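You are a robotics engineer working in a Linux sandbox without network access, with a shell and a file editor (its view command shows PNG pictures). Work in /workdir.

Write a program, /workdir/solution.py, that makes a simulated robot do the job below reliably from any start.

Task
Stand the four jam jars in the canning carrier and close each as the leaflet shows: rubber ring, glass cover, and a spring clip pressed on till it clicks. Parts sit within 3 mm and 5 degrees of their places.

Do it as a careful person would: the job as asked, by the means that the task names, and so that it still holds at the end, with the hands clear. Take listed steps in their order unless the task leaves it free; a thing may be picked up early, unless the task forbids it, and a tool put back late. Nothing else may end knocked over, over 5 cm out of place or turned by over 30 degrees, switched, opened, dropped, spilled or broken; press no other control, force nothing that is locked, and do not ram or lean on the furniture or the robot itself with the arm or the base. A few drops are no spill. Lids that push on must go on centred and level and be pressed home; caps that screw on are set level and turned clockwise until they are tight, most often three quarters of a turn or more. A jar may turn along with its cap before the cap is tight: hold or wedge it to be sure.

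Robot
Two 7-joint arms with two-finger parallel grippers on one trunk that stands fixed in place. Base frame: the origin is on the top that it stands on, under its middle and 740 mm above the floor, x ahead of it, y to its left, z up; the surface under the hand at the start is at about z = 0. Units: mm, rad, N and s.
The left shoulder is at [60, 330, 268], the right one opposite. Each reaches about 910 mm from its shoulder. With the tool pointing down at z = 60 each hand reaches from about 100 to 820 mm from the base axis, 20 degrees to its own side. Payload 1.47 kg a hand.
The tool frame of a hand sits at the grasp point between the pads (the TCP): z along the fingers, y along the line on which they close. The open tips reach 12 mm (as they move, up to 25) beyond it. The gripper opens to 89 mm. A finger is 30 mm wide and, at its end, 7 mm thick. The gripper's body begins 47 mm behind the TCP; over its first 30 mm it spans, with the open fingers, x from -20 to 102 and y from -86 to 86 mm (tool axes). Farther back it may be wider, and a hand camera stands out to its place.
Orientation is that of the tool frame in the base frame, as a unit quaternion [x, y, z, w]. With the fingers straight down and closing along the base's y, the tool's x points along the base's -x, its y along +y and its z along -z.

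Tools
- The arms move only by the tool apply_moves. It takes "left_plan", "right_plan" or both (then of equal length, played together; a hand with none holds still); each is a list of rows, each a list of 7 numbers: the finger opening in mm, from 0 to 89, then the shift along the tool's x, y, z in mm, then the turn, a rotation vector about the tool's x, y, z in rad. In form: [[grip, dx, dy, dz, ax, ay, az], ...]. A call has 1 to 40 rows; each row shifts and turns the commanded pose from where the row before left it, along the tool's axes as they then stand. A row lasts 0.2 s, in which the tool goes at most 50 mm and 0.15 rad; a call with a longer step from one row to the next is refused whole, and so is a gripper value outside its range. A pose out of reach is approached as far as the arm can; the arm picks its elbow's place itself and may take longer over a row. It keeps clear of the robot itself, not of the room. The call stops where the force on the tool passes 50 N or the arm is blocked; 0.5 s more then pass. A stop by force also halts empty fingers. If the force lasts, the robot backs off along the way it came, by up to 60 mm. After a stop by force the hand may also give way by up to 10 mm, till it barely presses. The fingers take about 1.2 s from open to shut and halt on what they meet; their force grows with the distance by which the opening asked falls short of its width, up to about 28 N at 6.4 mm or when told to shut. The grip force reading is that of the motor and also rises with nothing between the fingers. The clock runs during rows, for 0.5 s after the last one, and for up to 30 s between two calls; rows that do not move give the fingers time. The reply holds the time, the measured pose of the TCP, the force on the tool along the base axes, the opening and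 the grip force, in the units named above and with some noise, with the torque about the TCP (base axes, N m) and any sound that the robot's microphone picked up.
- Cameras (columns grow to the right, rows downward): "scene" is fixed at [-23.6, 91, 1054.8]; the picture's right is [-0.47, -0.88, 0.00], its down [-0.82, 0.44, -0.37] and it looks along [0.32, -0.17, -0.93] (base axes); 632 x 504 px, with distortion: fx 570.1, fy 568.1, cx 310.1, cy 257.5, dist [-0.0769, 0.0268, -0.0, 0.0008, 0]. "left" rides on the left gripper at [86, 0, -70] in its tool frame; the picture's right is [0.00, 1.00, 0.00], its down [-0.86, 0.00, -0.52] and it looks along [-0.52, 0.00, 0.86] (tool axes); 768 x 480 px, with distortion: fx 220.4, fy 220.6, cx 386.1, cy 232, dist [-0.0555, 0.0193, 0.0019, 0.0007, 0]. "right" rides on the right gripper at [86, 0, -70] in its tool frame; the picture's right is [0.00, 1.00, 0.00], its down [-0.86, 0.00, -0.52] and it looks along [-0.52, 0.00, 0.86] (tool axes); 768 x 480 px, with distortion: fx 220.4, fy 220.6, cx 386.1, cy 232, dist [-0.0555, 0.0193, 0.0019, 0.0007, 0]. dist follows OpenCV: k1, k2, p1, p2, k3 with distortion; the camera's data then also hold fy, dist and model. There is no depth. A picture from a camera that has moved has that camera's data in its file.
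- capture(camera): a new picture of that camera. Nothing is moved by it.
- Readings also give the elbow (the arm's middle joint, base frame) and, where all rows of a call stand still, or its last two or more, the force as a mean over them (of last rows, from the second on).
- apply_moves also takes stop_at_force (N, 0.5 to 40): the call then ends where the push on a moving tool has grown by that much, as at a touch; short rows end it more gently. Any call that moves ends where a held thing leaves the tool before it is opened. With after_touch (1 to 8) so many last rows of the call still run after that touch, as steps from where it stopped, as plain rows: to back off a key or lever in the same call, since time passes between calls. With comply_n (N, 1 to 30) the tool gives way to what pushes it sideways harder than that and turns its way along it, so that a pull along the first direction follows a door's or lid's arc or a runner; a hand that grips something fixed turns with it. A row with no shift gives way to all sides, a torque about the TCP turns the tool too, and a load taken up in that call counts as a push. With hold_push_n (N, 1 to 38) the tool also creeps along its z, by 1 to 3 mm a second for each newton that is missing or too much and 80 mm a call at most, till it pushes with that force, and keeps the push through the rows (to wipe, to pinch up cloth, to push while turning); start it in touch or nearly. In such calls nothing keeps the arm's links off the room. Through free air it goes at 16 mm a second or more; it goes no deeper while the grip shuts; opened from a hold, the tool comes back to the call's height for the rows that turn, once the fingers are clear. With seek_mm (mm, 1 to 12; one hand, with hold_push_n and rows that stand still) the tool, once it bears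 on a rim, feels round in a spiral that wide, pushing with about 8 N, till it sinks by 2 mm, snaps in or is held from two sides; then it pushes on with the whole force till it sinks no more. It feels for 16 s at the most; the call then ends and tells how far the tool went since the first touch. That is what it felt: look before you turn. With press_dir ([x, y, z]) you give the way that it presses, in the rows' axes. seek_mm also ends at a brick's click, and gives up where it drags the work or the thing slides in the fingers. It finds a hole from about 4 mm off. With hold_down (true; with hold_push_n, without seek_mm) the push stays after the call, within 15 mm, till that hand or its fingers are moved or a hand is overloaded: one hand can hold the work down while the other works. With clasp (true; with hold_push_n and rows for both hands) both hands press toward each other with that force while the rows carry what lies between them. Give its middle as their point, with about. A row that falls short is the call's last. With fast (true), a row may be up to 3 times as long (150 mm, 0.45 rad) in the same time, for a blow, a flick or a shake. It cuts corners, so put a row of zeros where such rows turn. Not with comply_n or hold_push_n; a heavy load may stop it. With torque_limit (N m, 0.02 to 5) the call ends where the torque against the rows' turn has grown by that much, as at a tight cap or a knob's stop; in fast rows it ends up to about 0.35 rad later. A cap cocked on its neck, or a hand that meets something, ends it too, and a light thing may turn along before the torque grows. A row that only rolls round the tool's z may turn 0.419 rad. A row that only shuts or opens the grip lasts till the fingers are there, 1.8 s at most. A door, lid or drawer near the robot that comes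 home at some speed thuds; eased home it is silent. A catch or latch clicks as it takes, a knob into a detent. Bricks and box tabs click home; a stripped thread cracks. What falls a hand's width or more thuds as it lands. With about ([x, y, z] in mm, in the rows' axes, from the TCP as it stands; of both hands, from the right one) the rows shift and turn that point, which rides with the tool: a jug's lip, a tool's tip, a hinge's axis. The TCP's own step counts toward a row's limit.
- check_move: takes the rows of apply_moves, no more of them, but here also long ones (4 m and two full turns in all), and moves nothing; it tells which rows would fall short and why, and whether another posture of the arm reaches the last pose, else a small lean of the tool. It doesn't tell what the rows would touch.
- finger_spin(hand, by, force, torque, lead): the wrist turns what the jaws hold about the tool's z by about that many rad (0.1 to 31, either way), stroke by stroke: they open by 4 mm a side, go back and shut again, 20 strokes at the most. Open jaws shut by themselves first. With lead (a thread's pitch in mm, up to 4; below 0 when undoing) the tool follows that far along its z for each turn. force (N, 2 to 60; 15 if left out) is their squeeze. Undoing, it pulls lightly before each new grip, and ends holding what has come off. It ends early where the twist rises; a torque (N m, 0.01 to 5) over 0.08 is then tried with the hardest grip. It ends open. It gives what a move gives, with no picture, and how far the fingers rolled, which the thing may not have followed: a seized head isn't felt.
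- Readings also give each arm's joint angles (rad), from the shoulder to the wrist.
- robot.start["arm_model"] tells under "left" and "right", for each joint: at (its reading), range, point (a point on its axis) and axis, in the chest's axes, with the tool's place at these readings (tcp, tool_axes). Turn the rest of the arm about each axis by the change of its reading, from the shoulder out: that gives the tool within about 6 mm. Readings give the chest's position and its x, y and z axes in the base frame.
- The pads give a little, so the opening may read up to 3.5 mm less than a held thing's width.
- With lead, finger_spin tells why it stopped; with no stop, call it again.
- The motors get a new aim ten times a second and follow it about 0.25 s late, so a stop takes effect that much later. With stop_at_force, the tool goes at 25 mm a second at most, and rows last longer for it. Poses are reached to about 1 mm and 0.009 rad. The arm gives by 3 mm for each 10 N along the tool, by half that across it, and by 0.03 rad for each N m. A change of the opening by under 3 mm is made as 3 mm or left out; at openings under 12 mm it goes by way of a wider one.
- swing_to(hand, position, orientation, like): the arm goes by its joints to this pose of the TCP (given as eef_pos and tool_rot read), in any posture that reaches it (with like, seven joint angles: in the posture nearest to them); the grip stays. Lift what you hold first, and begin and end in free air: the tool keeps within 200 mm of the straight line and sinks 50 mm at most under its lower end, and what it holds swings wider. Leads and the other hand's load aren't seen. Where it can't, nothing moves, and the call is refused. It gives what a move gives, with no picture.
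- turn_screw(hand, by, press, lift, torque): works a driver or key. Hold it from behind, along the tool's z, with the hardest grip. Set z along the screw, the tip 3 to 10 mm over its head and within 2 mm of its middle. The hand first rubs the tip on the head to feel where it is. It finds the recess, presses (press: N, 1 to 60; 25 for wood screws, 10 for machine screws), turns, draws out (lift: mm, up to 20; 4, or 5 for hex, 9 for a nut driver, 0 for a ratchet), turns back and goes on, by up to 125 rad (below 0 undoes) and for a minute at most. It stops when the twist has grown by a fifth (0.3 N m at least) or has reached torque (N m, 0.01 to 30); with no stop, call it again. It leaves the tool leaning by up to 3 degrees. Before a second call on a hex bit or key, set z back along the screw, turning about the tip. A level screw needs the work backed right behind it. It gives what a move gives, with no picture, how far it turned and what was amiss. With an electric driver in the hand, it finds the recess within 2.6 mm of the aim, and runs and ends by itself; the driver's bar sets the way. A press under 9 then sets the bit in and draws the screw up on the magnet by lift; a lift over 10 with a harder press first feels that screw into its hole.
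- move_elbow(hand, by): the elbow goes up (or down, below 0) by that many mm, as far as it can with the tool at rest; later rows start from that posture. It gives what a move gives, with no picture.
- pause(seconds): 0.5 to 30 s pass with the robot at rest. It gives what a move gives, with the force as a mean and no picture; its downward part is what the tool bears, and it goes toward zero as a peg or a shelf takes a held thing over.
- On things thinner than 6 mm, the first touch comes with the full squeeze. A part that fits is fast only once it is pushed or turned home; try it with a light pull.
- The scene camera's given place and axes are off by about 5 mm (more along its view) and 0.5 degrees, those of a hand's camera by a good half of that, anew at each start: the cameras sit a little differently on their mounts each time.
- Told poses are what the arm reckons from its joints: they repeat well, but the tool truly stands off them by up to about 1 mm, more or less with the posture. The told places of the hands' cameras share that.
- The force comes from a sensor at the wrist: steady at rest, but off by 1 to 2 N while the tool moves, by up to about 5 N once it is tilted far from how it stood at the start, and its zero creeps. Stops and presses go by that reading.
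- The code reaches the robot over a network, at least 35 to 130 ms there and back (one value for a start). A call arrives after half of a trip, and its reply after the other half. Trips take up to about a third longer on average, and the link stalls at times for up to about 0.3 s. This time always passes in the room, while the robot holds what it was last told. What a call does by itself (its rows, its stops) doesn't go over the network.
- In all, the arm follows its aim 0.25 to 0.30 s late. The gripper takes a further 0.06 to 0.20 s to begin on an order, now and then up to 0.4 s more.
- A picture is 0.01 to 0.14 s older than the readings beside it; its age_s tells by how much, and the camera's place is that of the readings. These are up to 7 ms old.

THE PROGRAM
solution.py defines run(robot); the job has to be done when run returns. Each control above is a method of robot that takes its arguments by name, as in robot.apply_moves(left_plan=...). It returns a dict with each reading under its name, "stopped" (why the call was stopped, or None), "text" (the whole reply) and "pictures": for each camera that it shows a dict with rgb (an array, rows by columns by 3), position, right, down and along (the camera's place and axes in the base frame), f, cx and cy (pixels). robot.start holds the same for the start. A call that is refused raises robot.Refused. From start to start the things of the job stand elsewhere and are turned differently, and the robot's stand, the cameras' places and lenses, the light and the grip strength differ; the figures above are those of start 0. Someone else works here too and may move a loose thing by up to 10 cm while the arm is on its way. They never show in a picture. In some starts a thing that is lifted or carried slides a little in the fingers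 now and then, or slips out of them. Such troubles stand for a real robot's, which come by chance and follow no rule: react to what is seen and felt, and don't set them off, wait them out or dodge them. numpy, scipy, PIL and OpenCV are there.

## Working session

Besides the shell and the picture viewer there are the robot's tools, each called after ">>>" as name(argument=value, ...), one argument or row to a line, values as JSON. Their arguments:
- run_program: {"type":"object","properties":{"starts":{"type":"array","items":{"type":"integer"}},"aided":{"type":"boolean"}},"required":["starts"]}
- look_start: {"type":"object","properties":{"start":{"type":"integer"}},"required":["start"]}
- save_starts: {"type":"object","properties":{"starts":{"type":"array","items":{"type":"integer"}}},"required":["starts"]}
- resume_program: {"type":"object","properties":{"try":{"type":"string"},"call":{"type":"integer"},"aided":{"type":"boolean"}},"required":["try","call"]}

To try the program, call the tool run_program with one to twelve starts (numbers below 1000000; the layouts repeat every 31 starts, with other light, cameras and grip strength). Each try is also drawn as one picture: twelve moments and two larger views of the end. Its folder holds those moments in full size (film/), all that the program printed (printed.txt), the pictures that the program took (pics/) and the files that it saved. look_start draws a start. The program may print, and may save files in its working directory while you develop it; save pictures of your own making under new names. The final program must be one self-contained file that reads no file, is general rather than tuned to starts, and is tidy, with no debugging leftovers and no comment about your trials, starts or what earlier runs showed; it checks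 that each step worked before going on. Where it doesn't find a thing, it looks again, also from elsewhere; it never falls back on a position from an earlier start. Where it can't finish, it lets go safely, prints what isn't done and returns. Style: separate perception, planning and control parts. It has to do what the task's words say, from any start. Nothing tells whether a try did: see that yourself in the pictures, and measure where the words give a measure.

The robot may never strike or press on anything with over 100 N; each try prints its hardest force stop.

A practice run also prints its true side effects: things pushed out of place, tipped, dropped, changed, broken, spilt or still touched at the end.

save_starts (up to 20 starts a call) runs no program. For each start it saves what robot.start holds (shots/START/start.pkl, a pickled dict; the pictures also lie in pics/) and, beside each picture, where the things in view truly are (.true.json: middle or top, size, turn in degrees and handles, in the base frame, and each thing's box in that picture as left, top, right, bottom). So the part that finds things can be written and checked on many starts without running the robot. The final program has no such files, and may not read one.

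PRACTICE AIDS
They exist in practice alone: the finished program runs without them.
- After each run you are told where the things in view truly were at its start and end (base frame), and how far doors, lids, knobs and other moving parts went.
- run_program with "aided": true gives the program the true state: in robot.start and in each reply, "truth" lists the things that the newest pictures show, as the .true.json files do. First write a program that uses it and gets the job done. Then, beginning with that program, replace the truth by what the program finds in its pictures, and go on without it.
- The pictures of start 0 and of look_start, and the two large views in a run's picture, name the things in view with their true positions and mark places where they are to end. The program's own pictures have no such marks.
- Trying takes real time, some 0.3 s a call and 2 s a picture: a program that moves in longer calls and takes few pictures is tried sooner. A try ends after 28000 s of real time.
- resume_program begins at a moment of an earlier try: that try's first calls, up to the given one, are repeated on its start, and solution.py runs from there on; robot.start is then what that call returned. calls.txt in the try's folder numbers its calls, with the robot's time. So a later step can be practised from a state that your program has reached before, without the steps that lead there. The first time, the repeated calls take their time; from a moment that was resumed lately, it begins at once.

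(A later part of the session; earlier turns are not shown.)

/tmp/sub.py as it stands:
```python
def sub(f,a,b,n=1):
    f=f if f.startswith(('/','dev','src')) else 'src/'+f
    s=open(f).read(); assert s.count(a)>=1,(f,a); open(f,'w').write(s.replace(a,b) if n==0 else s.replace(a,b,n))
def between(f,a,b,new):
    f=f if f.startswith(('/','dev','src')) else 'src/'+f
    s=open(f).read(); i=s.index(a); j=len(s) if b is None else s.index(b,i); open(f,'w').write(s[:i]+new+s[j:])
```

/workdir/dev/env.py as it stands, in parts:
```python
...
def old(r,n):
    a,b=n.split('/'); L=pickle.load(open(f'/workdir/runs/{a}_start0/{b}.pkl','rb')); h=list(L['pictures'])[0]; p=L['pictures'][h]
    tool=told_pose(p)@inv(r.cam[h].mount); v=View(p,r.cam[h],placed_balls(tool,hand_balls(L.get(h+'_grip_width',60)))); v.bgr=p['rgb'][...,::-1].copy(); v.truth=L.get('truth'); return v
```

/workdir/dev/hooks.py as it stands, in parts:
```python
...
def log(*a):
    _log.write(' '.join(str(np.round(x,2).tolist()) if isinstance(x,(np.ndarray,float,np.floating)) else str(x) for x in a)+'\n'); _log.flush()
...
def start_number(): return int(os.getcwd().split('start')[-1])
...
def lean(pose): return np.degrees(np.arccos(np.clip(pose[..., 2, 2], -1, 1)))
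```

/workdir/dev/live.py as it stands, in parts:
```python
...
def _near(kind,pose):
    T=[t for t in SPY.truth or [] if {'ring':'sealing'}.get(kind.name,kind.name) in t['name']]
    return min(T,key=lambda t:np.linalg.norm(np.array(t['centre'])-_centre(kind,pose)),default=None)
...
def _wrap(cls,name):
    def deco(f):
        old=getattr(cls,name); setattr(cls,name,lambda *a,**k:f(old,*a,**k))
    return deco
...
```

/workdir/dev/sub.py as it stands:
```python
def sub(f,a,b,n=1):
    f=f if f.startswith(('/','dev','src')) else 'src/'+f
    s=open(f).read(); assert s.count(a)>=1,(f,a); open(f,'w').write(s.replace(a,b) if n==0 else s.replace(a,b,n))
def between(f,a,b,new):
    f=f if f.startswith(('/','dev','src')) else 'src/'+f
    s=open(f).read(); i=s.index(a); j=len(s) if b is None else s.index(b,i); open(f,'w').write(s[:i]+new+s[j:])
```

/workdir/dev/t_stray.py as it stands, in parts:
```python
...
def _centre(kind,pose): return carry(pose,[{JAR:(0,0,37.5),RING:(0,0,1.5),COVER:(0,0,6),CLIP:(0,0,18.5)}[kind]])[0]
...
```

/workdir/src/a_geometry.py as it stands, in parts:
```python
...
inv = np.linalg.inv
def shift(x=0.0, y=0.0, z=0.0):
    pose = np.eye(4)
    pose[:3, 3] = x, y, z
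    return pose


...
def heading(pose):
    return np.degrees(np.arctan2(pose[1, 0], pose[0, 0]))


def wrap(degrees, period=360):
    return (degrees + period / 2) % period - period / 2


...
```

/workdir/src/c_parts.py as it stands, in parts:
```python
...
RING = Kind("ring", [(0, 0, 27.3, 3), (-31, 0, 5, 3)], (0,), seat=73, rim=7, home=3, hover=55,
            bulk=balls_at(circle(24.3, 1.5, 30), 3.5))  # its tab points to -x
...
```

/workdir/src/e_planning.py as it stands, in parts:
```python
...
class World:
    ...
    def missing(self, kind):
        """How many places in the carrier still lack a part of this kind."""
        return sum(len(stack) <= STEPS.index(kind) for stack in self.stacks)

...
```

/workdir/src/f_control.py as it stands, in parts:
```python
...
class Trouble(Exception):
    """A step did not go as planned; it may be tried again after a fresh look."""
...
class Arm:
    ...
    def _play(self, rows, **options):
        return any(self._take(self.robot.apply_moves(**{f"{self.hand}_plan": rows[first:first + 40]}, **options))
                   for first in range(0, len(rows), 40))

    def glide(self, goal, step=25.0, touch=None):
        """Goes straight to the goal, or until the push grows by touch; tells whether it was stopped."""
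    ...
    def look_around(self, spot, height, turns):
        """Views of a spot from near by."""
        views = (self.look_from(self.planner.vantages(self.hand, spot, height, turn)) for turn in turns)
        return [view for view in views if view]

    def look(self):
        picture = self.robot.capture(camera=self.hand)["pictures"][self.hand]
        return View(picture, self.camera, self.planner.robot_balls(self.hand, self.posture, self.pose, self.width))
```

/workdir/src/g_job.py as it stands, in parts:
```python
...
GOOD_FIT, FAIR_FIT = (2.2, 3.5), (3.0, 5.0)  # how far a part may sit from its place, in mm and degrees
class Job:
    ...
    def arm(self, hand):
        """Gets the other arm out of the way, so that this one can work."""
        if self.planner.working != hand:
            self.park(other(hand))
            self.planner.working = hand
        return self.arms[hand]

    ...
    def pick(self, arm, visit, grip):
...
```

```bash
cd /workdir && cat > dev/drops.py <<'EOF'

# ---- deliberate drops over the carrier (stress test) ----
_PLAN=eval(open('/workdir/dev/drop_plan.txt').read()).get(start_number(),{})
_DICE=np.random.default_rng(start_number()); _DROPPED={}
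def _truth_of(name): return [(t['name'][-6:],np.round(t['centre']).astype(int).tolist(),round(t['yaw']),t['tilt']) for t in SPY.truth or [] if name in t['name']]
@_wrap(Job,'put_in_place')
def _(old,job,arm,visit,grip):
    kind=arm.kind; key=(kind.name,4-job.world.missing(kind))
    if key[1] in _PLAN.get(kind.name,()) and key not in _DROPPED:
        _DROPPED[key]=1
        c=job.world.carrier.middle; at=(arm.aim@inv(arm.hold))[:2,3]
        to=c+_DICE.uniform(-60,60,2); d=to-at; d*=min(1,70/np.linalg.norm(d))
        arm.glide(shift(*d,_DICE.uniform(5,40))@arm.aim)
        log('DROP',kind.name,(arm.aim@inv(arm.hold))[:3,3],'carrier',c,heading(job.world.carrier.pose))
        o=arm.opening; arm.kind=arm.hold=None
        w=inv(arm.aim)[:3,:3]@np.r_[_DICE.normal(0,4,2),0]
        arm._play([[grip.opening+6,*w,0,0,0]]*2+[[grip.opening+6,*-w,0,0,0]]*2); arm.opening=grip.opening+6
        arm.look(); log('LANDED',_truth_of({'ring':'seal'}.get(kind.name,kind.name)))
        raise Trouble(f'a {kind.name} slipped out (dropped)')
    return old(job,arm,visit,grip)
EOF
cat >> dev/live.py <<'EOF'
_find_stray=find_stray
def find_stray(views,kind,world):
    n=len(_REC); t=time.process_time(); pose=_find_stray(views,kind,world)
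    pickle.dump(dict(n=n,nv=len(views),kind=kind.name,carrier=world.carrier.pose,stacks=[[(p.kind.name,p.pose) for p in s] for s in world.stacks],
        loose=[([k for k in _KN if globals()[k] is p.kind][0],p.pose,p.stack is not None) for p in world.loose],bench=[v.camera.bench_colour for v in views][:1]),open(f'stray{n}.pkl','wb'))
    t2=None if pose is None else _near(kind,pose)
    log('STRAY',kind.name,n,len(views),'cpu',time.process_time()-t,*(['none'] if pose is None else [_centre(kind,pose),'lean',lean(pose),'truth',t2 and (t2['centre'],t2['tilt'])])); return pose
@_wrap(EdgeCloud,'search')
def _(old,c,wire):
    r=old(c,wire); log('   cloud',r[1],r[0][:3,3]); return r
@_wrap(Planner,'rescue')
def _(old,p,part):
    t=time.process_time(); m=old(p,part); log('RESCUE',*([m.hand,'w',m.grip.width,'lean',180-lean(m.pick.hover),'cost',m.cost] if m else ['none']),'cpu',time.process_time()-t); return m
@_wrap(Arm,'grasp')
def _(old,a,*b):
    r=old(a,*b); log('GRASP',r,a.width); return r
_measure_tab=measure_tab
def measure_tab(views,ring):
    p=_measure_tab(views,ring); t=_near(RING,p); log('TAB',heading(p),'was',heading(ring),'truth',t and wrap(t['yaw']+90,180)); return p
@_wrap(Job,'true_up')
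def _(old,job):
    global FAIR_FIT
    keep=FAIR_FIT
    if os.path.exists('/workdir/dev/force_true_up'): FAIR_FIT=(3,2.8)
    log('TRUEUP want',wrap(heading(job.world.carrier.pose)+job.world.tab_turn,180)); old(job); FAIR_FIT=keep
    if SPY.truth is not None:
        job.arm(job.planner.working).look_around(job.world.carrier.middle,190,(0,))
        log('AFTER',[(t['name'][-4:],np.round(t['centre'][:2]).astype(int).tolist(),round(wrap(t['yaw']+90,180),1)) for t in SPY.truth if t['name'][-4:] in('ring','clip')])
EOF
cat > dev/drop_plan.txt <<'EOF'
{118:dict(clip=(0,1,2,3)),120:dict(clip=(0,1,2,3)),121:dict(clip=(0,1,2,3)),122:dict(clip=(0,1,2,3)),
 124:dict(cover=(0,1,3)),128:dict(cover=(0,2,3)),129:dict(ring=(0,1,3)),130:dict(ring=(0,2,3))}
EOF
touch dev/force_true_up
python3 - <<'EOF'
exec(open('dev/sub.py').read())
sub('/workdir/ov',"elif w[0]=='END'","elif w[0] in('STRAY','RESCUE'): out.append('<%d %s>'%(n,' '.join(w)[:40]))\n        elif w[0]=='END'")
EOF
./build.sh dev/hooks.py dev/live.py dev/drops.py; rm -rf /tmp/src_026; cp -r src /tmp/src_026; cat dev/t_stray.py; cat dev/env.py
```

```text
"t_stray.py run kind a-b : search offline in the views a..b"
exec(open('/workdir/dev/env.py').read())
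def _centre(kind,pose): return carry(pose,[{JAR:(0,0,37.5),RING:(0,0,1.5),COVER:(0,0,6),CLIP:(0,0,18.5)}[kind]])[0]
def world_of(T):
    w=World(); C=[t for t in T if 'carrier' in t['name']][0]; w.carrier=from_truth(C)
    for st,p in zip(w.stacks,POCKETS):
        c=(w.carrier.pose@shift(*p))[:2,3]
        for k,n,z in ((JAR,'jam',43),(RING,'sealing',75),(COVER,'cover',82),(CLIP,'clip',82)):
            S=[t for t in T if n in t['name'] and abs(t['centre'][2]-z)<2 and np.linalg.norm(t['centre'][:2]-c)<8 and t['tilt']<4]
            if not S: break
            if k is JAR: c=np.array(S[0]['centre'][:2])
            if k is RING: w.tab_turn=90 if (inv(w.carrier.pose)@[*S[0]['centre'][:2],0,1])[1]<(inv(w.carrier.pose)@[*c,0,1])[1] else 270
            st.append(Thing(k,shift(*c,k.seat)@spin(heading(w.carrier.pose)+w.tab_turn),stack=st))
    return w
def search(run,kind,lo,hi,show=True):
    X=Run(run); R=[r for r in X.R if lo<=r['n']<=hi]; T=list({(t['name'],tuple(t['centre'])):t for r in R for t in r['truth']}.values()); w=world_of(T)
    V=[X.view(r).past(w.load()) for r in R]; t0=time.time()
    learn_bench_colour(X.views('survey')[:12]); t0=time.time()
    known=np.vstack([NO_BALLS]+[placed_balls(p.pose,p.kind.bulk) for p in w.things()+[from_truth(t) for t in T if t['tilt']<3 and t['centre'][2]<18] if p and p.kind is kind])
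    wire=WIRES[kind]; cloud=EdgeCloud(V,[edge_image(v,kind,known) for v in V],w.carrier.middle,w.gaps); t1=time.time(); pose,s=cloud.search(wire)
    t=min([t for t in T if {'ring':'sealing'}.get(kind.name,kind.name) in t['name']],key=lambda t:np.linalg.norm(t['centre']-_centre(kind,pose)))
    print(run,kind.name,len(V),'score %.2f'%s,'err',_centre(kind,pose)-t['centre'],'lean %.0f'%lean(pose),t['tilt'],t['centre'],'time %.0f %.0f'%(t1-t0,time.time()-t1),flush=True)
    ims=[]
    for v in V:
        P=v.project(carry(pose,wire)); c=P.mean(0).round(); im=zoom(cv2.getRectSubPix(v.bgr,(111,111),tuple(map(float,c))),2)
        for p in (P-c+55.5)*2-0.5: cv2.circle(im,(int(p[0]*16),int(p[1]*16)),12,(0,255,255),-1,cv2.LINE_AA,4)
        ims.append(im)
    return ims,pose,w,X
if sys.argv[0].endswith('t_stray.py'):
    ims=[]
    for i in range(1,len(sys.argv),3): ims+=search(sys.argv[i],globals()[sys.argv[i+1].upper()],*map(int,sys.argv[i+2].split('-')))[0][:6]
    grid(ims,6,'a.png')
import os,glob,time,sys
os.chdir('/tmp'); sys.path[:0]=['/workdir/dev','/workdir']
from vw import grid,zoom
from data import *
exec(''.join(open(f).read() for f in sorted(glob.glob('/workdir/src/[a-z]*_*.py'))))
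exec(open('/workdir/dev/hooks.py').read())
DEBUG=False
np.set_printoptions(precision=2,suppress=True,linewidth=170)
class Run:
    def __init__(s,run):
        s.name=run; s.R=recs(run); s.start=start(run); s.w=World(); s.p=Planner(s.start,s.w)
        for h in HANDS: s.p.rest(h,s.p.parking[h][1])
        s.cam={h:HandCamera(pic(f'/workdir/runs/{run}/pics/000_{h}.png'),s.tool(s.start,h)) for h in HANDS}
        f=f'/workdir/runs/{run}/cal.pkl'
        if os.path.exists(f):
            for h,c in pickle.load(open(f,'rb')).items(): s.cam[h].correction=c
    def tool(s,st,h): return rigid(st[h+'_eef_pos'],Rotation.from_quat(st[h+'_tool_rot']))
    def view(s,r):
        h=r['cam']; st=r['state']; p=pic(r); v=View(p,s.cam[h],s.p.robot_balls(h,np.array(st[h+'_joint angles']),s.tool(st,h),st[h+'_grip_width'])); v.rec=r; v.bgr=p['rgb'][...,::-1].copy(); return v
    def views(s,tag,h=None): return [s.view(r) for r in s.R if r['tag'].startswith(tag) and h in (None,r['cam'])]
    def truth(s,tag='survey'):
        d={}
        for r in s.R:
            if r['tag'].startswith(tag):
                for t in r['truth'] or []: d[(t['name'],tuple(t['centre']))]=t
        return [t for t in map(from_truth,d.values()) if t]
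def runs(pat): return [os.path.basename(r) for r in sorted(glob.glob('/workdir/runs/'+pat))]
def overlay(v,outline,pose,f=3,half=60,col=(0,255,0)):
    g=Gauge(v,outline,pose,0.0001); P=v.project(carry(pose,g.inner)); c=v.project(carry(pose,outline[:,:3])).mean(0).round()
    im=zoom(cv2.getRectSubPix(v.bgr,(2*half+1,2*half+1),tuple(map(float,c))),f)
    for p in ((P-c+half+0.5)*f-0.5): cv2.circle(im,(int(p[0]*16),int(p[1]*16)),10,col,-1,cv2.LINE_AA,4)
    return im
def old(r,n):
    a,b=n.split('/'); L=pickle.load(open(f'/workdir/runs/{a}_start0/{b}.pkl','rb')); h=list(L['pictures'])[0]; p=L['pictures'][h]
    tool=told_pose(p)@inv(r.cam[h].mount); v=View(p,r.cam[h],placed_balls(tool,hand_balls(L.get(h+'_grip_width',60)))); v.bgr=p['rgb'][...,::-1].copy(); v.truth=L.get('truth'); return v
```

>>> run_program(
  starts=[118,120,121,122,124,128,129,130],
  aided=true,
)

```text
start 118: the program ran to its end; ended at 2947 s after 2050 calls; force stops 0; side effects: none; picture: runs/026_start118/film.png
truly, at the start (base frame, mm): canning carrier middle [269.0, -36.0, 33.0], turned -5.0 degrees; fresh jam jar middle [129.0, 211.0, 38.0], turned 28.0 degrees; rubber sealing ring middle [280.0, -255.0, 17.0], turned -90.0 degrees; glass cover middle [514.0, 39.0, 6.0], turned 76.0 degrees; fresh jam jar middle [237.0, 182.0, 38.0], turned -179.0 degrees; rubber sealing ring middle [280.0, -345.0, 17.0], turned -90.0 degrees; glass cover middle [540.0, 303.0, 6.0], turned -149.0 degrees; fresh jam jar middle [373.0, 145.0, 38.0], turned 13.0 degrees; rubber sealing ring middle [370.0, -255.0, 17.0], turned -90.0 degrees; glass cover middle [485.0, -68.0, 6.0], turned -62.0 degrees; fresh jam jar middle [504.0, 175.0, 38.0], turned 81.0 degrees; rubber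 sealing ring middle [370.0, -332.0, 17.0], turned -90.0 degrees; glass cover middle [350.0, 463.0, 6.0], turned 147.0 degrees; spring clip middle [200.0, -514.0, 7.0], turned 130.0 degrees; spring clip middle [211.0, -428.0, 7.0], turned -150.0 degrees; spring clip middle [363.0, -456.0, 7.0], turned 33.0 degrees
truly, at the end (base frame, mm): canning carrier middle [269.0, -36.0, 33.0], turned -5.0 degrees; fresh jam jar middle [231.0, 10.0, 43.0], turned 99.0 degrees; rubber sealing ring middle [315.0, -2.0, 75.0], turned -5.0 degrees; glass cover middle [222.0, -75.0, 82.0], turned -17.0 degrees; fresh jam jar middle [308.0, -83.0, 43.0], turned 143.0 degrees; rubber sealing ring middle [308.0, -89.0, 75.0], turned -4.0 degrees; glass cover middle [229.0, 10.0, 82.0], turned 164.0 degrees; fresh jam jar middle [315.0, 3.0, 43.0], turned -11.0 degrees; rubber sealing ring middle [230.0, 5.0, 75.0], turned -5.0 degrees; glass cover middle [315.0, 3.0, 82.0], turned -67.0 degrees; fresh jam jar middle [222.0, -75.0, 43.0], turned 31.0 degrees; rubber sealing ring middle [222.0, -80.0, 75.0], turned -5.0 degrees; glass cover middle [308.0, -83.0, 82.0], turned 67.0 degrees; spring clip middle [231.0, 10.0, 82.0], turned 175.0 degrees; spring clip middle [171.0, -51.0, 12.0], turned -90.0 degrees; spring clip middle [222.0, -75.0, 82.0], turned -6.0 degrees
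Not done, because no clip was found that can be brought to its place. Not in place: 2 of the clips.

start 120: the program ran to its end; ended at 2497 s after 1739 calls; force stops 1, the hardest at 50 N; side effects: none; picture: runs/026_start120/film.png
truly, at the start (base frame, mm): canning carrier middle [190.0, -19.0, 33.0], turned 86.0 degrees; fresh jam jar middle [569.0, 363.0, 38.0], turned -126.0 degrees; rubber sealing ring middle [285.0, -206.0, 17.0], turned -96.0 degrees; glass cover middle [205.0, 177.0, 6.0], turned -80.0 degrees; fresh jam jar middle [414.0, 309.0, 38.0], turned -125.0 degrees; rubber sealing ring middle [290.0, -285.0, 17.0], turned -91.0 degrees; glass cover middle [308.0, 285.0, 6.0], turned 6.0 degrees; fresh jam jar middle [383.0, 89.0, 38.0], turned -157.0 degrees; rubber sealing ring middle [370.0, -205.0, 17.0], turned -90.0 degrees; glass cover middle [570.0, 256.0, 6.0], turned 97.0 degrees; fresh jam jar middle [514.0, 130.0, 38.0], turned 142.0 degrees; rubber sealing ring middle [370.0, -295.0, 17.0], turned -90.0 degrees; glass cover middle [177.0, 338.0, 6.0], turned 91.0 degrees; spring clip middle [274.0, -488.0, 7.0], turned 150.0 degrees; spring clip middle [387.0, -498.0, 7.0], turned -96.0 degrees; spring clip middle [490.0, -336.0, 7.0], turned 127.0 degrees
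truly, at the end (base frame, mm): 
Not done, because no clip was found that can be brought to its place. Not in place: 2 of the clips.

start 121: the program ran to its end; ended at 2170 s after 1510 calls; force stops 0; side effects: none; picture: runs/026_start121/film.png
truly, at the start (base frame, mm): canning carrier middle [331.0, 40.0, 33.0], turned -179.0 degrees; fresh jam jar middle [265.0, 487.0, 38.0], turned 145.0 degrees; rubber sealing ring middle [279.0, -157.0, 17.0], turned -88.0 degrees; glass cover middle [174.0, 199.0, 6.0], turned -30.0 degrees; fresh jam jar middle [529.0, 197.0, 38.0], turned -42.0 degrees; rubber sealing ring middle [285.0, -244.0, 17.0], turned -94.0 degrees; glass cover middle [444.0, 426.0, 6.0], turned -116.0 degrees; fresh jam jar middle [457.0, 327.0, 38.0], turned 54.0 degrees; rubber sealing ring middle [370.0, -155.0, 17.0], turned -90.0 degrees; glass cover middle [375.0, 206.0, 6.0], turned 0.0 degrees; fresh jam jar middle [280.0, 233.0, 38.0], turned -36.0 degrees; rubber sealing ring middle [370.0, -245.0, 17.0], turned -90.0 degrees; glass cover middle [300.0, 348.0, 6.0], turned 66.0 degrees; spring clip middle [106.0, -42.0, 7.0], turned -165.0 degrees; spring clip middle [503.0, 100.0, 7.0], turned 98.0 degrees; spring clip middle [617.0, -185.0, 7.0], turned 160.0 degrees
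truly, at the end (base frame, mm): canning carrier middle [331.0, 41.0, 33.0], turned -179.0 degrees; fresh jam jar middle [373.0, 85.0, 43.0], turned 71.0 degrees; rubber sealing ring middle [287.0, 87.0, 75.0], turned -179.0 degrees; glass cover middle [287.0, 81.0, 82.0], turned -59.0 degrees; fresh jam jar middle [287.0, 82.0, 43.0], turned -131.0 degrees; rubber sealing ring middle [374.0, 5.0, 75.0], turned 180.0 degrees; glass cover middle [288.0, -2.0, 82.0], turned -175.0 degrees; fresh jam jar middle [288.0, -2.0, 43.0], turned -4.0 degrees; rubber sealing ring middle [373.0, 90.0, 75.0], turned -177.0 degrees; glass cover middle [373.0, 86.0, 82.0], turned -14.0 degrees; fresh jam jar middle [374.0, 0.0, 43.0], turned -142.0 degrees; glass cover middle [374.0, 0.0, 82.0], turned 23.0 degrees; spring clip middle [288.0, -2.0, 82.0], turned -179.0 degrees; spring clip middle [375.0, 44.0, 24.0], turned 0.0 degrees; spring clip middle [309.0, 41.0, 24.0], turned 177.0 degrees; spring clip middle [287.0, 82.0, 82.0], turned 1.0 degrees
Not done, because no clip was found that can be brought to its place. Not in place: 2 of the clips.

start 122: the program ran to its end; ended at 1620 s after 1323 calls; force stops 0; side effects: none; picture: runs/026_start122/film.png
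truly, at the start (base frame, mm): canning carrier middle [211.0, 51.0, 33.0], turned -9.0 degrees; fresh jam jar middle [495.0, 422.0, 38.0], turned -7.0 degrees; rubber sealing ring middle [290.0, -168.0, 17.0], turned -88.0 degrees; glass cover middle [203.0, 296.0, 6.0], turned 150.0 degrees; fresh jam jar middle [224.0, 531.0, 38.0], turned -53.0 degrees; rubber sealing ring middle [280.0, -245.0, 17.0], turned -90.0 degrees; glass cover middle [317.0, 512.0, 6.0], turned 122.0 degrees; fresh jam jar middle [452.0, 103.0, 38.0], turned 162.0 degrees; rubber sealing ring middle [370.0, -155.0, 17.0], turned -90.0 degrees; glass cover middle [535.0, -56.0, 6.0], turned -55.0 degrees; fresh jam jar middle [448.0, 330.0, 38.0], turned -175.0 degrees; rubber sealing ring middle [370.0, -246.0, 17.0], turned -90.0 degrees; glass cover middle [332.0, 401.0, 6.0], turned -166.0 degrees; spring clip middle [522.0, -234.0, 7.0], turned 49.0 degrees; spring clip middle [400.0, -42.0, 7.0], turned 126.0 degrees; spring clip middle [295.0, -417.0, 7.0], turned -21.0 degrees
truly, at the end (base frame, mm): canning carrier middle [211.0, 51.0, 33.0], turned -9.0 degrees; fresh jam jar middle [162.0, 16.0, 43.0], turned -61.0 degrees; rubber sealing ring middle [248.0, 7.0, 75.0], turned 170.0 degrees; glass cover middle [412.0, 248.0, 8.0], turned -165.0 degrees; fresh jam jar middle [247.0, 2.0, 43.0], turned 118.0 degrees; rubber sealing ring middle [397.0, 279.0, 2.0], turned -173.0 degrees; glass cover middle [259.0, 87.0, 82.0], turned 38.0 degrees; fresh jam jar middle [260.0, 87.0, 43.0], turned 138.0 degrees; rubber sealing ring middle [162.0, 21.0, 75.0], turned 171.0 degrees; glass cover middle [247.0, 3.0, 82.0], turned -64.0 degrees; fresh jam jar middle [176.0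, 99.0, 43.0], turned 38.0 degrees; rubber sealing ring middle [261.0, 92.0, 75.0], turned 171.0 degrees; glass cover middle [162.0, 17.0, 82.0], turned 126.0 degrees; spring clip middle [522.0, -234.0, 7.0], turned 49.0 degrees; spring clip middle [400.0, -42.0, 7.0], turned 126.0 degrees; spring clip middle [295.0, -417.0, 7.0], turned -21.0 degrees
Not done, because the ring is not where it was seen. Not in place: 1 of the covers, 4 of the clips.

start 124: the program ran to its end; ended at 1662 s after 1168 calls; force stops 0; side effects: none; picture: runs/026_start124/film.png
truly, at the start (base frame, mm): canning carrier middle [243.0, -74.0, 33.0], turned -159.0 degrees; fresh jam jar middle [265.0, 118.0, 38.0], turned 5.0 degrees; rubber sealing ring middle [283.0, -255.0, 17.0], turned -89.0 degrees; glass cover middle [437.0, 281.0, 6.0], turned -44.0 degrees; fresh jam jar middle [274.0, 322.0, 38.0], turned -41.0 degrees; rubber sealing ring middle [280.0, -345.0, 17.0], turned -90.0 degrees; glass cover middle [427.0, 92.0, 6.0], turned 97.0 degrees; fresh jam jar middle [309.0, 222.0, 38.0], turned -119.0 degrees; rubber sealing ring middle [370.0, -255.0, 17.0], turned -90.0 degrees; glass cover middle [413.0, 176.0, 6.0], turned -179.0 degrees; fresh jam jar middle [511.0, -142.0, 38.0], turned 75.0 degrees; rubber sealing ring middle [370.0, -345.0, 17.0], turned -90.0 degrees; glass cover middle [445.0, -19.0, 6.0], turned -130.0 degrees; spring clip middle [232.0, -527.0, 7.0], turned 44.0 degrees; spring clip middle [168.0, -359.0, 7.0], turned -150.0 degrees; spring clip middle [508.0, -380.0, 7.0], turned 129.0 degrees
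truly, at the end (base frame, mm): canning carrier middle [243.0, -74.0, 33.0], turned -159.0 degrees; fresh jam jar middle [269.0, -18.0, 43.0], turned 10.0 degrees; rubber sealing ring middle [271.0, -22.0, 75.0], turned 26.0 degrees; glass cover middle [268.0, -17.0, 82.0], turned -68.0 degrees; fresh jam jar middle [298.0, -99.0, 43.0], turned -49.0 degrees; rubber sealing ring middle [299.0, -104.0, 75.0], turned 21.0 degrees; glass cover middle [189.0, -49.0, 82.0], turned 118.0 degrees; fresh jam jar middle [188.0, -49.0, 43.0], turned 156.0 degrees; rubber sealing ring middle [190.0, -54.0, 75.0], turned 10.0 degrees; glass cover middle [241.0, -74.0, 11.0], turned 36.0 degrees; fresh jam jar middle [217.0, -128.0, 43.0], turned 81.0 degrees; rubber sealing ring middle [220.0, -133.0, 75.0], turned 21.0 degrees; glass cover middle [299.0, -100.0, 82.0], turned -97.0 degrees; spring clip middle [232.0, -527.0, 7.0], turned 44.0 degrees; spring clip middle [168.0, -359.0, 7.0], turned -150.0 degrees; spring clip middle [508.0, -380.0, 7.0], turned 129.0 degrees
Not done, because no cover was found that can be brought to its place. Not in place: 1 of the covers, 4 of the clips.

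start 128: the program ran to its end; ended at 1443 s after 1042 calls; force stops 0; side effects: none; picture: runs/026_start128/film.png
truly, at the start (base frame, mm): canning carrier middle [285.0, -80.0, 33.0], turned 95.0 degrees; fresh jam jar middle [105.0, 203.0, 38.0], turned 175.0 degrees; rubber sealing ring middle [285.0, -263.0, 17.0], turned -97.0 degrees; glass cover middle [247.0, 322.0, 6.0], turned 171.0 degrees; fresh jam jar middle [532.0, 285.0, 38.0], turned 133.0 degrees; rubber sealing ring middle [280.0, -342.0, 17.0], turned -89.0 degrees; glass cover middle [182.0, 95.0, 6.0], turned 15.0 degrees; fresh jam jar middle [515.0, 130.0, 38.0], turned -87.0 degrees; rubber sealing ring middle [369.0, -258.0, 17.0], turned -91.0 degrees; glass cover middle [482.0, -89.0, 6.0], turned -89.0 degrees; fresh jam jar middle [302.0, 119.0, 38.0], turned 179.0 degrees; rubber sealing ring middle [370.0, -345.0, 17.0], turned -90.0 degrees; glass cover middle [298.0, 406.0, 6.0], turned 148.0 degrees; spring clip middle [566.0, -376.0, 7.0], turned 88.0 degrees; spring clip middle [501.0, -465.0, 7.0], turned 163.0 degrees; spring clip middle [178.0, -512.0, 7.0], turned -25.0 degrees
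truly, at the end (base frame, mm): canning carrier middle [286.0, -80.0, 33.0], turned 95.0 degrees; fresh jam jar middle [333.0, -119.0, 43.0], turned -106.0 degrees; rubber sealing ring middle [242.0, -129.0, 75.0], turned -82.0 degrees; glass cover middle [333.0, -118.0, 82.0], turned 145.0 degrees; fresh jam jar middle [246.0, -128.0, 43.0], turned 70.0 degrees; rubber sealing ring middle [329.0, -120.0, 75.0], turned -82.0 degrees; glass cover middle [326.0, -32.0, 82.0], turned -11.0 degrees; fresh jam jar middle [239.0, -40.0, 43.0], turned 173.0 degrees; rubber sealing ring middle [235.0, -41.0, 75.0], turned -86.0 degrees; glass cover middle [486.0, -88.0, 28.0], turned 118.0 degrees; fresh jam jar middle [325.0, -33.0, 43.0], turned 170.0 degrees; rubber sealing ring middle [320.0, -32.0, 75.0], turned -87.0 degrees; glass cover middle [285.0, -80.0, 11.0], turned -28.0 degrees; spring clip middle [566.0, -376.0, 7.0], turned 88.0 degrees; spring clip middle [501.0, -465.0, 7.0], turned 163.0 degrees; spring clip middle [178.0, -512.0, 7.0], turned -25.0 degrees
Not done, because no cover was found that can be brought to its place. Not in place: 2 of the covers, 4 of the clips.

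start 129: the program ran to its end; ended at 1080 s after 728 calls; force stops 0; side effects: none; picture: runs/026_start129/film.png
truly, at the start (base frame, mm): canning carrier middle [300.0, -48.0, 33.0], turned 158.0 degrees; fresh jam jar middle [437.0, 138.0, 38.0], turned 122.0 degrees; rubber sealing ring middle [280.0, -255.0, 17.0], turned -90.0 degrees; glass cover middle [507.0, -98.0, 6.0], turned -23.0 degrees; fresh jam jar middle [272.0, 172.0, 38.0], turned -41.0 degrees; rubber sealing ring middle [280.0, -345.0, 17.0], turned -90.0 degrees; glass cover middle [542.0, 116.0, 6.0], turned -166.0 degrees; fresh jam jar middle [527.0, 210.0, 38.0], turned 169.0 degrees; rubber sealing ring middle [370.0, -255.0, 17.0], turned -90.0 degrees; glass cover middle [355.0, 125.0, 6.0], turned -90.0 degrees; fresh jam jar middle [379.0, 295.0, 38.0], turned -79.0 degrees; rubber sealing ring middle [371.0, -340.0, 17.0], turned -92.0 degrees; glass cover middle [491.0, 400.0, 6.0], turned -32.0 degrees; spring clip middle [177.0, -288.0, 7.0], turned -92.0 degrees; spring clip middle [528.0, -215.0, 7.0], turned -107.0 degrees; spring clip middle [587.0, -363.0, 7.0], turned -154.0 degrees
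truly, at the end (base frame, mm): canning carrier middle [299.0, -48.0, 33.0], turned 158.0 degrees; fresh jam jar middle [355.0, -24.0, 43.0], turned 99.0 degrees; rubber sealing ring middle [290.0, -41.0, 18.0], turned 73.0 degrees; glass cover middle [507.0, -98.0, 6.0], turned -23.0 degrees; fresh jam jar middle [323.0, -103.0, 43.0], turned -91.0 degrees; rubber sealing ring middle [315.0, 0.0, 30.0], turned 145.0 degrees; glass cover middle [542.0, 116.0, 6.0], turned -166.0 degrees; fresh jam jar middle [244.0, -72.0, 43.0], turned 117.0 degrees; rubber sealing ring middle [353.0, -29.0, 75.0], turned -22.0 degrees; glass cover middle [355.0, 125.0, 6.0], turned -90.0 degrees; fresh jam jar middle [275.0, 8.0, 43.0], turned -56.0 degrees; rubber sealing ring middle [273.0, 3.0, 75.0], turned -23.0 degrees; glass cover middle [491.0, 400.0, 6.0], turned -32.0 degrees; spring clip middle [177.0, -288.0, 7.0], turned -92.0 degrees; spring clip middle [528.0, -215.0, 7.0], turned -107.0 degrees; spring clip middle [587.0, -363.0, 7.0], turned -154.0 degrees
Not done, because no ring was found that can be brought to its place. Not in place: 2 of the rings, 4 of the covers, 4 of the clips.

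start 130: the program ran to its end; ended at 1737 s after 1109 calls; force stops 0; side effects: none; picture: runs/026_start130/film.png
truly, at the start (base frame, mm): canning carrier middle [264.0, -265.0, 33.0], turned -8.0 degrees; fresh jam jar middle [273.0, -98.0, 38.0], turned 53.0 degrees; rubber sealing ring middle [284.0, -461.0, 17.0], turned -94.0 degrees; glass cover middle [617.0, -47.0, 6.0], turned -56.0 degrees; fresh jam jar middle [414.0, 116.0, 38.0], turned 164.0 degrees; rubber sealing ring middle [280.0, -545.0, 17.0], turned -90.0 degrees; glass cover middle [207.0, 207.0, 6.0], turned 48.0 degrees; fresh jam jar middle [433.0, -139.0, 38.0], turned -84.0 degrees; rubber sealing ring middle [370.0, -455.0, 17.0], turned -90.0 degrees; glass cover middle [305.0, 77.0, 6.0], turned 30.0 degrees; fresh jam jar middle [462.0, 5.0, 38.0], turned 12.0 degrees; rubber sealing ring middle [370.0, -545.0, 17.0], turned -90.0 degrees; glass cover middle [105.0, 31.0, 6.0], turned -56.0 degrees; spring clip middle [485.0, -451.0, 7.0], turned -160.0 degrees; spring clip middle [497.0, -574.0, 7.0], turned -98.0 degrees; spring clip middle [448.0, -280.0, 7.0], turned -85.0 degrees
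truly, at the end (base frame, mm): canning carrier middle [264.0, -265.0, 33.0], turned -8.0 degrees; fresh jam jar middle [214.0, -302.0, 43.0], turned 75.0 degrees; rubber sealing ring middle [253.0, -299.0, 31.0], turned 169.0 degrees; glass cover middle [617.0, -47.0, 6.0], turned -56.0 degrees; fresh jam jar middle [313.0, -228.0, 43.0], turned 123.0 degrees; rubber sealing ring middle [227.0, -221.0, 75.0], turned -9.0 degrees; glass cover middle [207.0, 207.0, 6.0], turned 48.0 degrees; fresh jam jar middle [300.0, -313.0, 43.0], turned 178.0 degrees; rubber sealing ring middle [311.0, -232.0, 75.0], turned -9.0 degrees; glass cover middle [305.0, 77.0, 6.0], turned 30.0 degrees; fresh jam jar middle [228.0, -216.0, 43.0], turned -86.0 degrees; rubber sealing ring middle [275.0, -385.0, 12.0], turned -3.0 degrees; glass cover middle [105.0, 31.0, 6.0], turned -56.0 degrees; spring clip middle [485.0, -451.0, 7.0], turned -160.0 degrees; spring clip middle [497.0, -574.0, 7.0], turned -98.0 degrees; spring clip middle [448.0, -280.0, 7.0], turned -85.0 degrees
Not done, because no ring was found that can be brought to its place. Not in place: 2 of the rings, 4 of the covers, 4 of the clips.
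```

```bash
cd /workdir; ./ov '026*' | sed -E 's/<[0-9]+ [0-9]+ swing_to REFUSED[^>]*> //g; s/ slipped out \(dropped\)/ DROP/g; s/ was found that can be brought to it//' | cut -c1-1300; for r in runs/026*; do echo $r; grep -n -A12 "^DROP" $r/log.txt | grep -E "DROP|LANDED" | cut -c1-260; done
```

```text
026_start118 ('2946.9', '5527') jaL jaL jaR h14.8 jaR ok1.8 riR8 h6.2 h5.7 h6.2 h5.9 riR8 h5.5 h5.8 h6.5 h6.0 riR8 h6.8 h6.4 h6.7 h6.7 riL8 coL coL <909 a cover slipped out of the fingers> coL coL <1057 a cover lies upside down> coL coUR65> coR clR55> clR <1314 a clip DROP> <1420 ex upturned_clip[82,-780]->nothing> <1446 ex upturned_clip[708,-779]->nothing> <1472 ex clip[684,-746]->nothing> <1490 ex upturned_clip[565,-778]->nothing> <1516 ex upturned_clip[610,-779]->nothing> <1517 short> <1543 STRAY clip 189 8 cpu 0.0 none> <1624 ex upturned_clip[832,311]->upturned_clip> clR55> <1646 a clip slipped out of the fingers> <1718 ex clip[815,-299]->upturned_clip> <1746 ex clip[815,-390]->upturned_clip> <1764 ex clip[549,-745]->nothing> <1778 ex upturned_clip[55,-781]->nothing> <1792 ex clip[476,-745]->nothing> <1793 short> <1819 STRAY clip 246 8 cpu 0.0 none> <1899 ex upturned_clip[831,277]->upturned_clip> clR55> clL P19 clR55> <2082 a clip slipped out of the fingers> <2151 ex upturned_clip[253,-177]->upturned_clip> <2177 ex upturned_clip[286,-136]->upturned_clip> <2205 ex clip[811,-299]->clip> <2224 ex upturned_clip[109,-692]->nothing> <2239 ex upturned_clip[524,-778]->nothing> <2253 ex clip[62,-884]->nothing> <2254 short> <2280 STRAY clip 319 8 cpu 0.0 none> <2362 ex upturned_clip[25
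026_start120 ('2497.1', '5095') jaL ok1.5 jaL jaL ok2.0 jaL ok2.2 riL8 riL20 ok1.5 riL8 riL8 coL coL coR coR15 clR55> clR <985 a clip DROP> clR55> clR NOCLICK46 NOCLICK47 P18 clR> clR55> clR <1492 a clip DROP> <1597 ex clip[615,-144]->nothing> <1616 ex upturned_clip[149,-664]->nothing> <1639 ex upturned_clip[698,-653]->nothing> <1657 ex clip[638,-631]->nothing> <1683 ex upturned_clip[146,776]->nothing> <1684 short> <1711 STRAY clip 207 8 cpu 0.0 none> <1783 ex upturned_clip[648,-664]->nothing> <1802 ex lying_clip[162,-683]->nothing> <1820 ex clip[581,676]->nothing> <1842 ex clip[167,763]->nothing> <1864 ex lying_clip[437,-679]->nothing> <1865 short> clR> clR55> clR NOCLICK49 NOCLICK48 P23 clR> clR55> clR <2348 a clip DROP> <2447 ex upturned_clip[71,-5]->upturned_clip> <2467 ex upturned_clip[111,-664]->nothing> <2481 ex clip[201,-639]->nothing> <2508 ex upturned_clip[724,-663]->nothing> <2534 ex upturned_clip[147,796]->nothing> <2535 short> <2562 STRAY clip 314 8 cpu 0.0 none> <2645 ex upturned_clip[70,-3]->upturned_clip> <2670 ex clip[625,137]->nothing> <2687 ex lying_clip[476,-680]->nothing> <2714 ex lying_clip[-21,-700]->nothing> <2742 ex lying_clip[-27,703]->nothing> <2743 short> <2744 NOMOVE [('clip', [66.0, -22.0])]> <2813 ex upturned_clip[81,-7]->upturned_clip> <2831 ex upt
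026_start121 ('2170.2', '4092') <87 ex lying_clip[12,420]->nothing> <109 ex lying_clip[617,-186]->lying_clip> jaL jaL jaL jaL riL8 ok1.5 riL8 riL8 riL8 coL coL coL coR ok2.2 clR> clR55> clR <1096 a clip DROP> <1199 ex lying_clip[617,-186]->lying_clip> <1218 ex clip[123,-609]->nothing> <1236 ex upturned_clip[536,-615]->nothing> <1254 ex upturned_clip[582,-615]->nothing> <1268 ex upturned_clip[629,-616]->nothing> <1282 ex clip[476,-598]->nothing> <1283 short> <1309 STRAY clip 173 8 cpu 0.0 none> <1381 ex clip[530,-643]->nothing> <1399 ex clip[575,-641]->nothing> <1425 ex clip[169,806]->nothing> <1444 ex lying_clip[439,-639]->nothing> <1466 ex lying_clip[264,742]->nothing> <1467 short> clR> clR55> clR P15 clR30> clR55> clR <1789 a clip DROP> <1891 ex upturned_clip[95,-636]->nothing> <1905 ex clip[546,-593]->nothing> <1923 ex clip[248,-619]->nothing> <1937 ex clip[293,-617]->nothing> <1962 ex lying_clip[772,367]->nothing> <1963 short> <1988 STRAY clip 282 8 cpu 0.0 none> <2060 ex clip[559,699]->nothing> <2082 ex clip[487,-631]->nothing> <2110 ex lying_clip[-40,61]->nothing> <2132 ex lying_clip[-35,-712]->nothing> <2150 ex lying_clip[-81,-755]->nothing> <2151 short> clL15> clL55> clL P14 <2343 NOMOVE []> <2398 ex upturned_clip[660,-616]->nothing> <2412 ex clip[602,-593]->nothing> <243
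026_start122 ('1620.4', '3356') jaL jaL <176 ex jar[448,330]->jar> <177 a jar is not quite where it was seen> jaL jaL h15.6 h16.3 ok1.5 jaL h15.6 h16.6 riL8 h5.7 h4.3 riL20 riL8 riL8 coL ok1.5 coL ok1.9 coL coR <1050 ASKEW cover> coR <1081 the ring is not where it was seen> h2.2 coR <1197 the ring is not where it was seen> h1.5 coR <1313 the ring is not where it was seen> h1.8 coR <1429 the ring is not where it was seen> h1.6 coR <1547 the ring is not where it was seen> coR <1664 the ring is not where it was seen> coR <1782 the ring is not where it was seen> coR <1899 the ring is not where it was seen> coR <2016 the ring is not where it was seen> coR <2135 the ring is not where it was seen> END
026_start124 ('1661.9', '3162') jaL jaL jaL ok1.8 jaR riR8 riR8 ok1.5 riR8 riR20 coR <694 a cover DROP> <796 ex cover[92,-720]->nothing> <810 ex cover[421,-723]->nothing> <824 ex cover[699,-720]->nothing> <825 short> <854 STRAY cover 120 8 cpu 15.18 [243.44, -74> <855 RESCUE none cpu 1.59> <910 short> coR coR <1003 a cover DROP> <1097 ex cover[392,-721]->nothing> <1098 short> <1127 STRAY cover 179 8 cpu 14.6 [241.67, -74.> <1128 RESCUE none cpu 1.31> <1183 short> coL ok <1249 NOMOVE []> <1290 short> <1318 STRAY cover 222 8 cpu 14.42 [308.93, -11> <1319 RESCUE left w 12 lean 14.02 cost 1.85 cp> <1385 short> <1413 STRAY cover 242 8 cpu 15.02 [241.77, -74> <1414 RESCUE none cpu 1.37> <1469 short> coR <1477 a cover lies upside down> coUR65> coR ok <1594 NOMOVE []> <1635 short> <1661 STRAY cover 292 8 cpu 13.49 [241.62, -74> <1662 RESCUE none cpu 1.38> <1717 short> <1718 NOMOVE []> <1719 no cover> END
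026_start128 ('1443.4', '2834') jaL jaL <171 ex jar[533,285]->nothing> <172 a jar is not where it was seen> jaL jaL jaR riR20 h5.6 h5.0 h7.4 riR20 h5.9 h6.5 h5.5 riR8 riR8 h6.4 h5.9 h5.9 coR <864 a cover DROP> <951 short> <977 STRAY cover 126 8 cpu 14.55 [238.93, -88> <978 RESCUE right w 55 lean 16.8 cost 3.02 cp> <1043 short> <1069 STRAY cover 146 8 cpu 15.04 none> <1124 short> coR ok1.8 coR coL <1294 a cover DROP> <1366 short> <1392 STRAY cover 209 8 cpu 14.46 [285.7, -80.> <1393 RESCUE none cpu 1.15> <1448 short> <1449 NOMOVE []> <1491 short> <1517 STRAY cover 245 8 cpu 14.93 [285.71, -80> <1518 RESCUE none cpu 1.31> <1573 short> <1574 NOMOVE []> <1575 no cover> END
026_start129 ('1079.8', '1973') jaL jaL jaL jaL <331 ex jar[272,174]->nothing> <332 a jar is not where it was seen> jaR h15.1 h15.4 riR8 <525 a ring DROP> riR8 ok1.6 riR20 <710 a ring DROP> <790 short> <816 STRAY ring 130 8 cpu 15.11 none> <871 short> riR20 ok <941 NOMOVE [('ring', [293.0, -41.0])]> <982 short> <1008 STRAY ring 173 8 cpu 14.54 none> <1063 short> <1064 NOMOVE [('ring', [293.0, -41.0])]> <1065 no rings> END
026_start130 ('1736.6', '3130') <86 ex lying_clip[496,-573]->lying_clip> jaL jaL jaL jaL ok1.7 riR8 <455 a ring DROP> <559 ex lying_clip[496,-573]->lying_clip> <560 short> <586 STRAY ring 87 8 cpu 13.91 none> <641 short> riR8 riR20 riR8 <812 a ring DROP> <902 ex lying_clip[496,-573]->lying_clip> <903 short> <929 STRAY ring 151 8 cpu 14.12 none> <984 short> riR30> <1005 the fingers missed a ring> <1096 ex lying_clip[496,-573]->lying_clip> <1097 short> <1123 STRAY ring 199 8 cpu 13.15 none> <1178 short> riR30> <1199 the fingers missed a ring> <1290 ex lying_clip[496,-573]->lying_clip> <1291 short> <1317 STRAY ring 247 8 cpu 12.99 [278.25, -389> <1318 RESCUE none cpu 0.11> <1373 short> <1374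 NOMOVE []> <1434 ex lying_clip[496,-573]->lying_clip> <1435 short> <1461 STRAY ring 286 8 cpu 13.93 [275.56, -389> <1462 RESCUE none cpu 0.11> <1517 short> <1518 NOMOVE []> <1519 no rings> END
runs/026_start118
1310:DROP clip [300.01, 15.02, 152.62] carrier [269.5, -36.26] -5.18
1313-LANDED [('g clip', [200, -514, 7], 130, 90), ('g clip', [211, -428, 7], -150, 90), ('g clip', [363, -456, 7], 33, 90)]
2536:DROP clip [212.54, -15.67, 175.6] carrier [268.14, -36.38] -5.38
2539-LANDED [('g clip', [253, -176, 19], -108, 180), ('g clip', [171, -51, 12], -90, 90), ('g clip', [222, -75, 82], -6, 0)]
runs/026_start120
981:DROP clip [232.97, -71.19, 152.42] carrier [190.52, -18.04] 85.94
984-LANDED [('g clip', [274, -488, 7], 150, 90), ('g clip', [387, -498, 7], -96, 90), ('g clip', [490, -336, 7], 127, 90)]
1488:DROP clip [197.68, -13.6, 155.69] carrier [190.17, -18.79] 85.98
1491-LANDED [('g clip', [229, -65, 82], -94, 0), ('g clip', [184, -13, 25], -99, 30), ('g clip', [490, -336, 7], 127, 90)]
2344:DROP clip [134.27, -21.53, 155.55] carrier [190.35, -18.15] 85.95
2347-LANDED [('g clip', [229, -65, 82], -94, 0), ('g clip', [185, -13, 25], -99, 30), ('g clip', [65, 4, 22], 76, 156)]
runs/026_start121
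1092:DROP clip [333.4, 30.71, 170.37] carrier [331.06, 40.28] 1.27
1095-LANDED [('g clip', [106, -42, 7], -165, 90), ('g clip', [310, 41, 24], 174, 180), ('g clip', [617, -185, 7], 160, 90)]
1785:DROP clip [351.57, 27.53, 156.37] carrier [330.74, 40.42] 1.12
1788-LANDED [('g clip', [106, -42, 7], -165, 90), ('g clip', [375, 44, 24], 0, 180), ('g clip', [309, 41, 24], 177, 180)]
runs/026_start122
runs/026_start124
690:DROP cover [258.13, -42.16, 174.5] carrier [243.1, -74.65] 20.35
693-LANDED [(' cover', [437, 281, 6], -44, 0), (' cover', [427, 92, 6], 97, 0), (' cover', [244, -74, 11], 37, 180), (' cover', [445, -19, 6], -130, 0)]
999:DROP cover [287.11, -86.32, 161.19] carrier [242.35, -74.77] 20.38
1002-LANDED [(' cover', [437, 281, 6], -44, 0), (' cover', [189, -49, 82], 118, 0), (' cover', [241, -74, 11], 36, 180), (' cover', [308, -9, 33], 83, 103)]
runs/026_start128
860:DROP cover [304.66, -82.76, 155.19] carrier [285.56, -79.41] 94.74
863-LANDED [(' cover', [247, 322, 6], 171, 0), (' cover', [182, 95, 6], 15, 0), (' cover', [239, -88, 32], -150, 104), (' cover', [298, 406, 6], 148, 0)]
1290:DROP cover [279.31, -61.96, 169.83] carrier [286.65, -78.67] 94.89
1293-LANDED [(' cover', [333, -118, 82], 145, 0), (' cover', [326, -32, 82], -11, 0), (' cover', [486, -88, 28], 118, 90), (' cover', [285, -80, 11], -28, 180)]
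runs/026_start129
521:DROP ring [303.43, -64.68, 165.03] carrier [298.08, -48.14] -22.0
524-LANDED [('g ring', [290, -41, 21], 76, 151), ('g ring', [280, -345, 17], -90, 0), ('g ring', [370, -255, 17], -90, 0), ('g ring', [371, -340, 17], -92, 0)]
706:DROP ring [332.72, 1.41, 145.74] carrier [297.61, -47.77] -21.97
709-LANDED [('g ring', [290, -41, 18], 73, 156), ('g ring', [315, 0, 31], 145, 117), ('g ring', [353, -29, 75], -22, 0), ('g ring', [371, -340, 17], -92, 0)]
runs/026_start130
451:DROP ring [276.54, -287.98, 144.95] carrier [264.02, -265.69] -8.23
454-LANDED [('g ring', [253, -299, 31], 169, 112), ('g ring', [280, -545, 17], -90, 0), ('g ring', [370, -455, 17], -90, 0), ('g ring', [370, -545, 17], -90, 0)]
808:DROP ring [258.83, -322.57, 151.17] carrier [264.06, -263.71] -8.46
811-LANDED [('g ring', [253, -299, 31], 169, 112), ('g ring', [227, -221, 75], -9, 0), ('g ring', [311, -232, 75], -9, 0), ('g ring', [274, -385, 12], -4, 171)]
```

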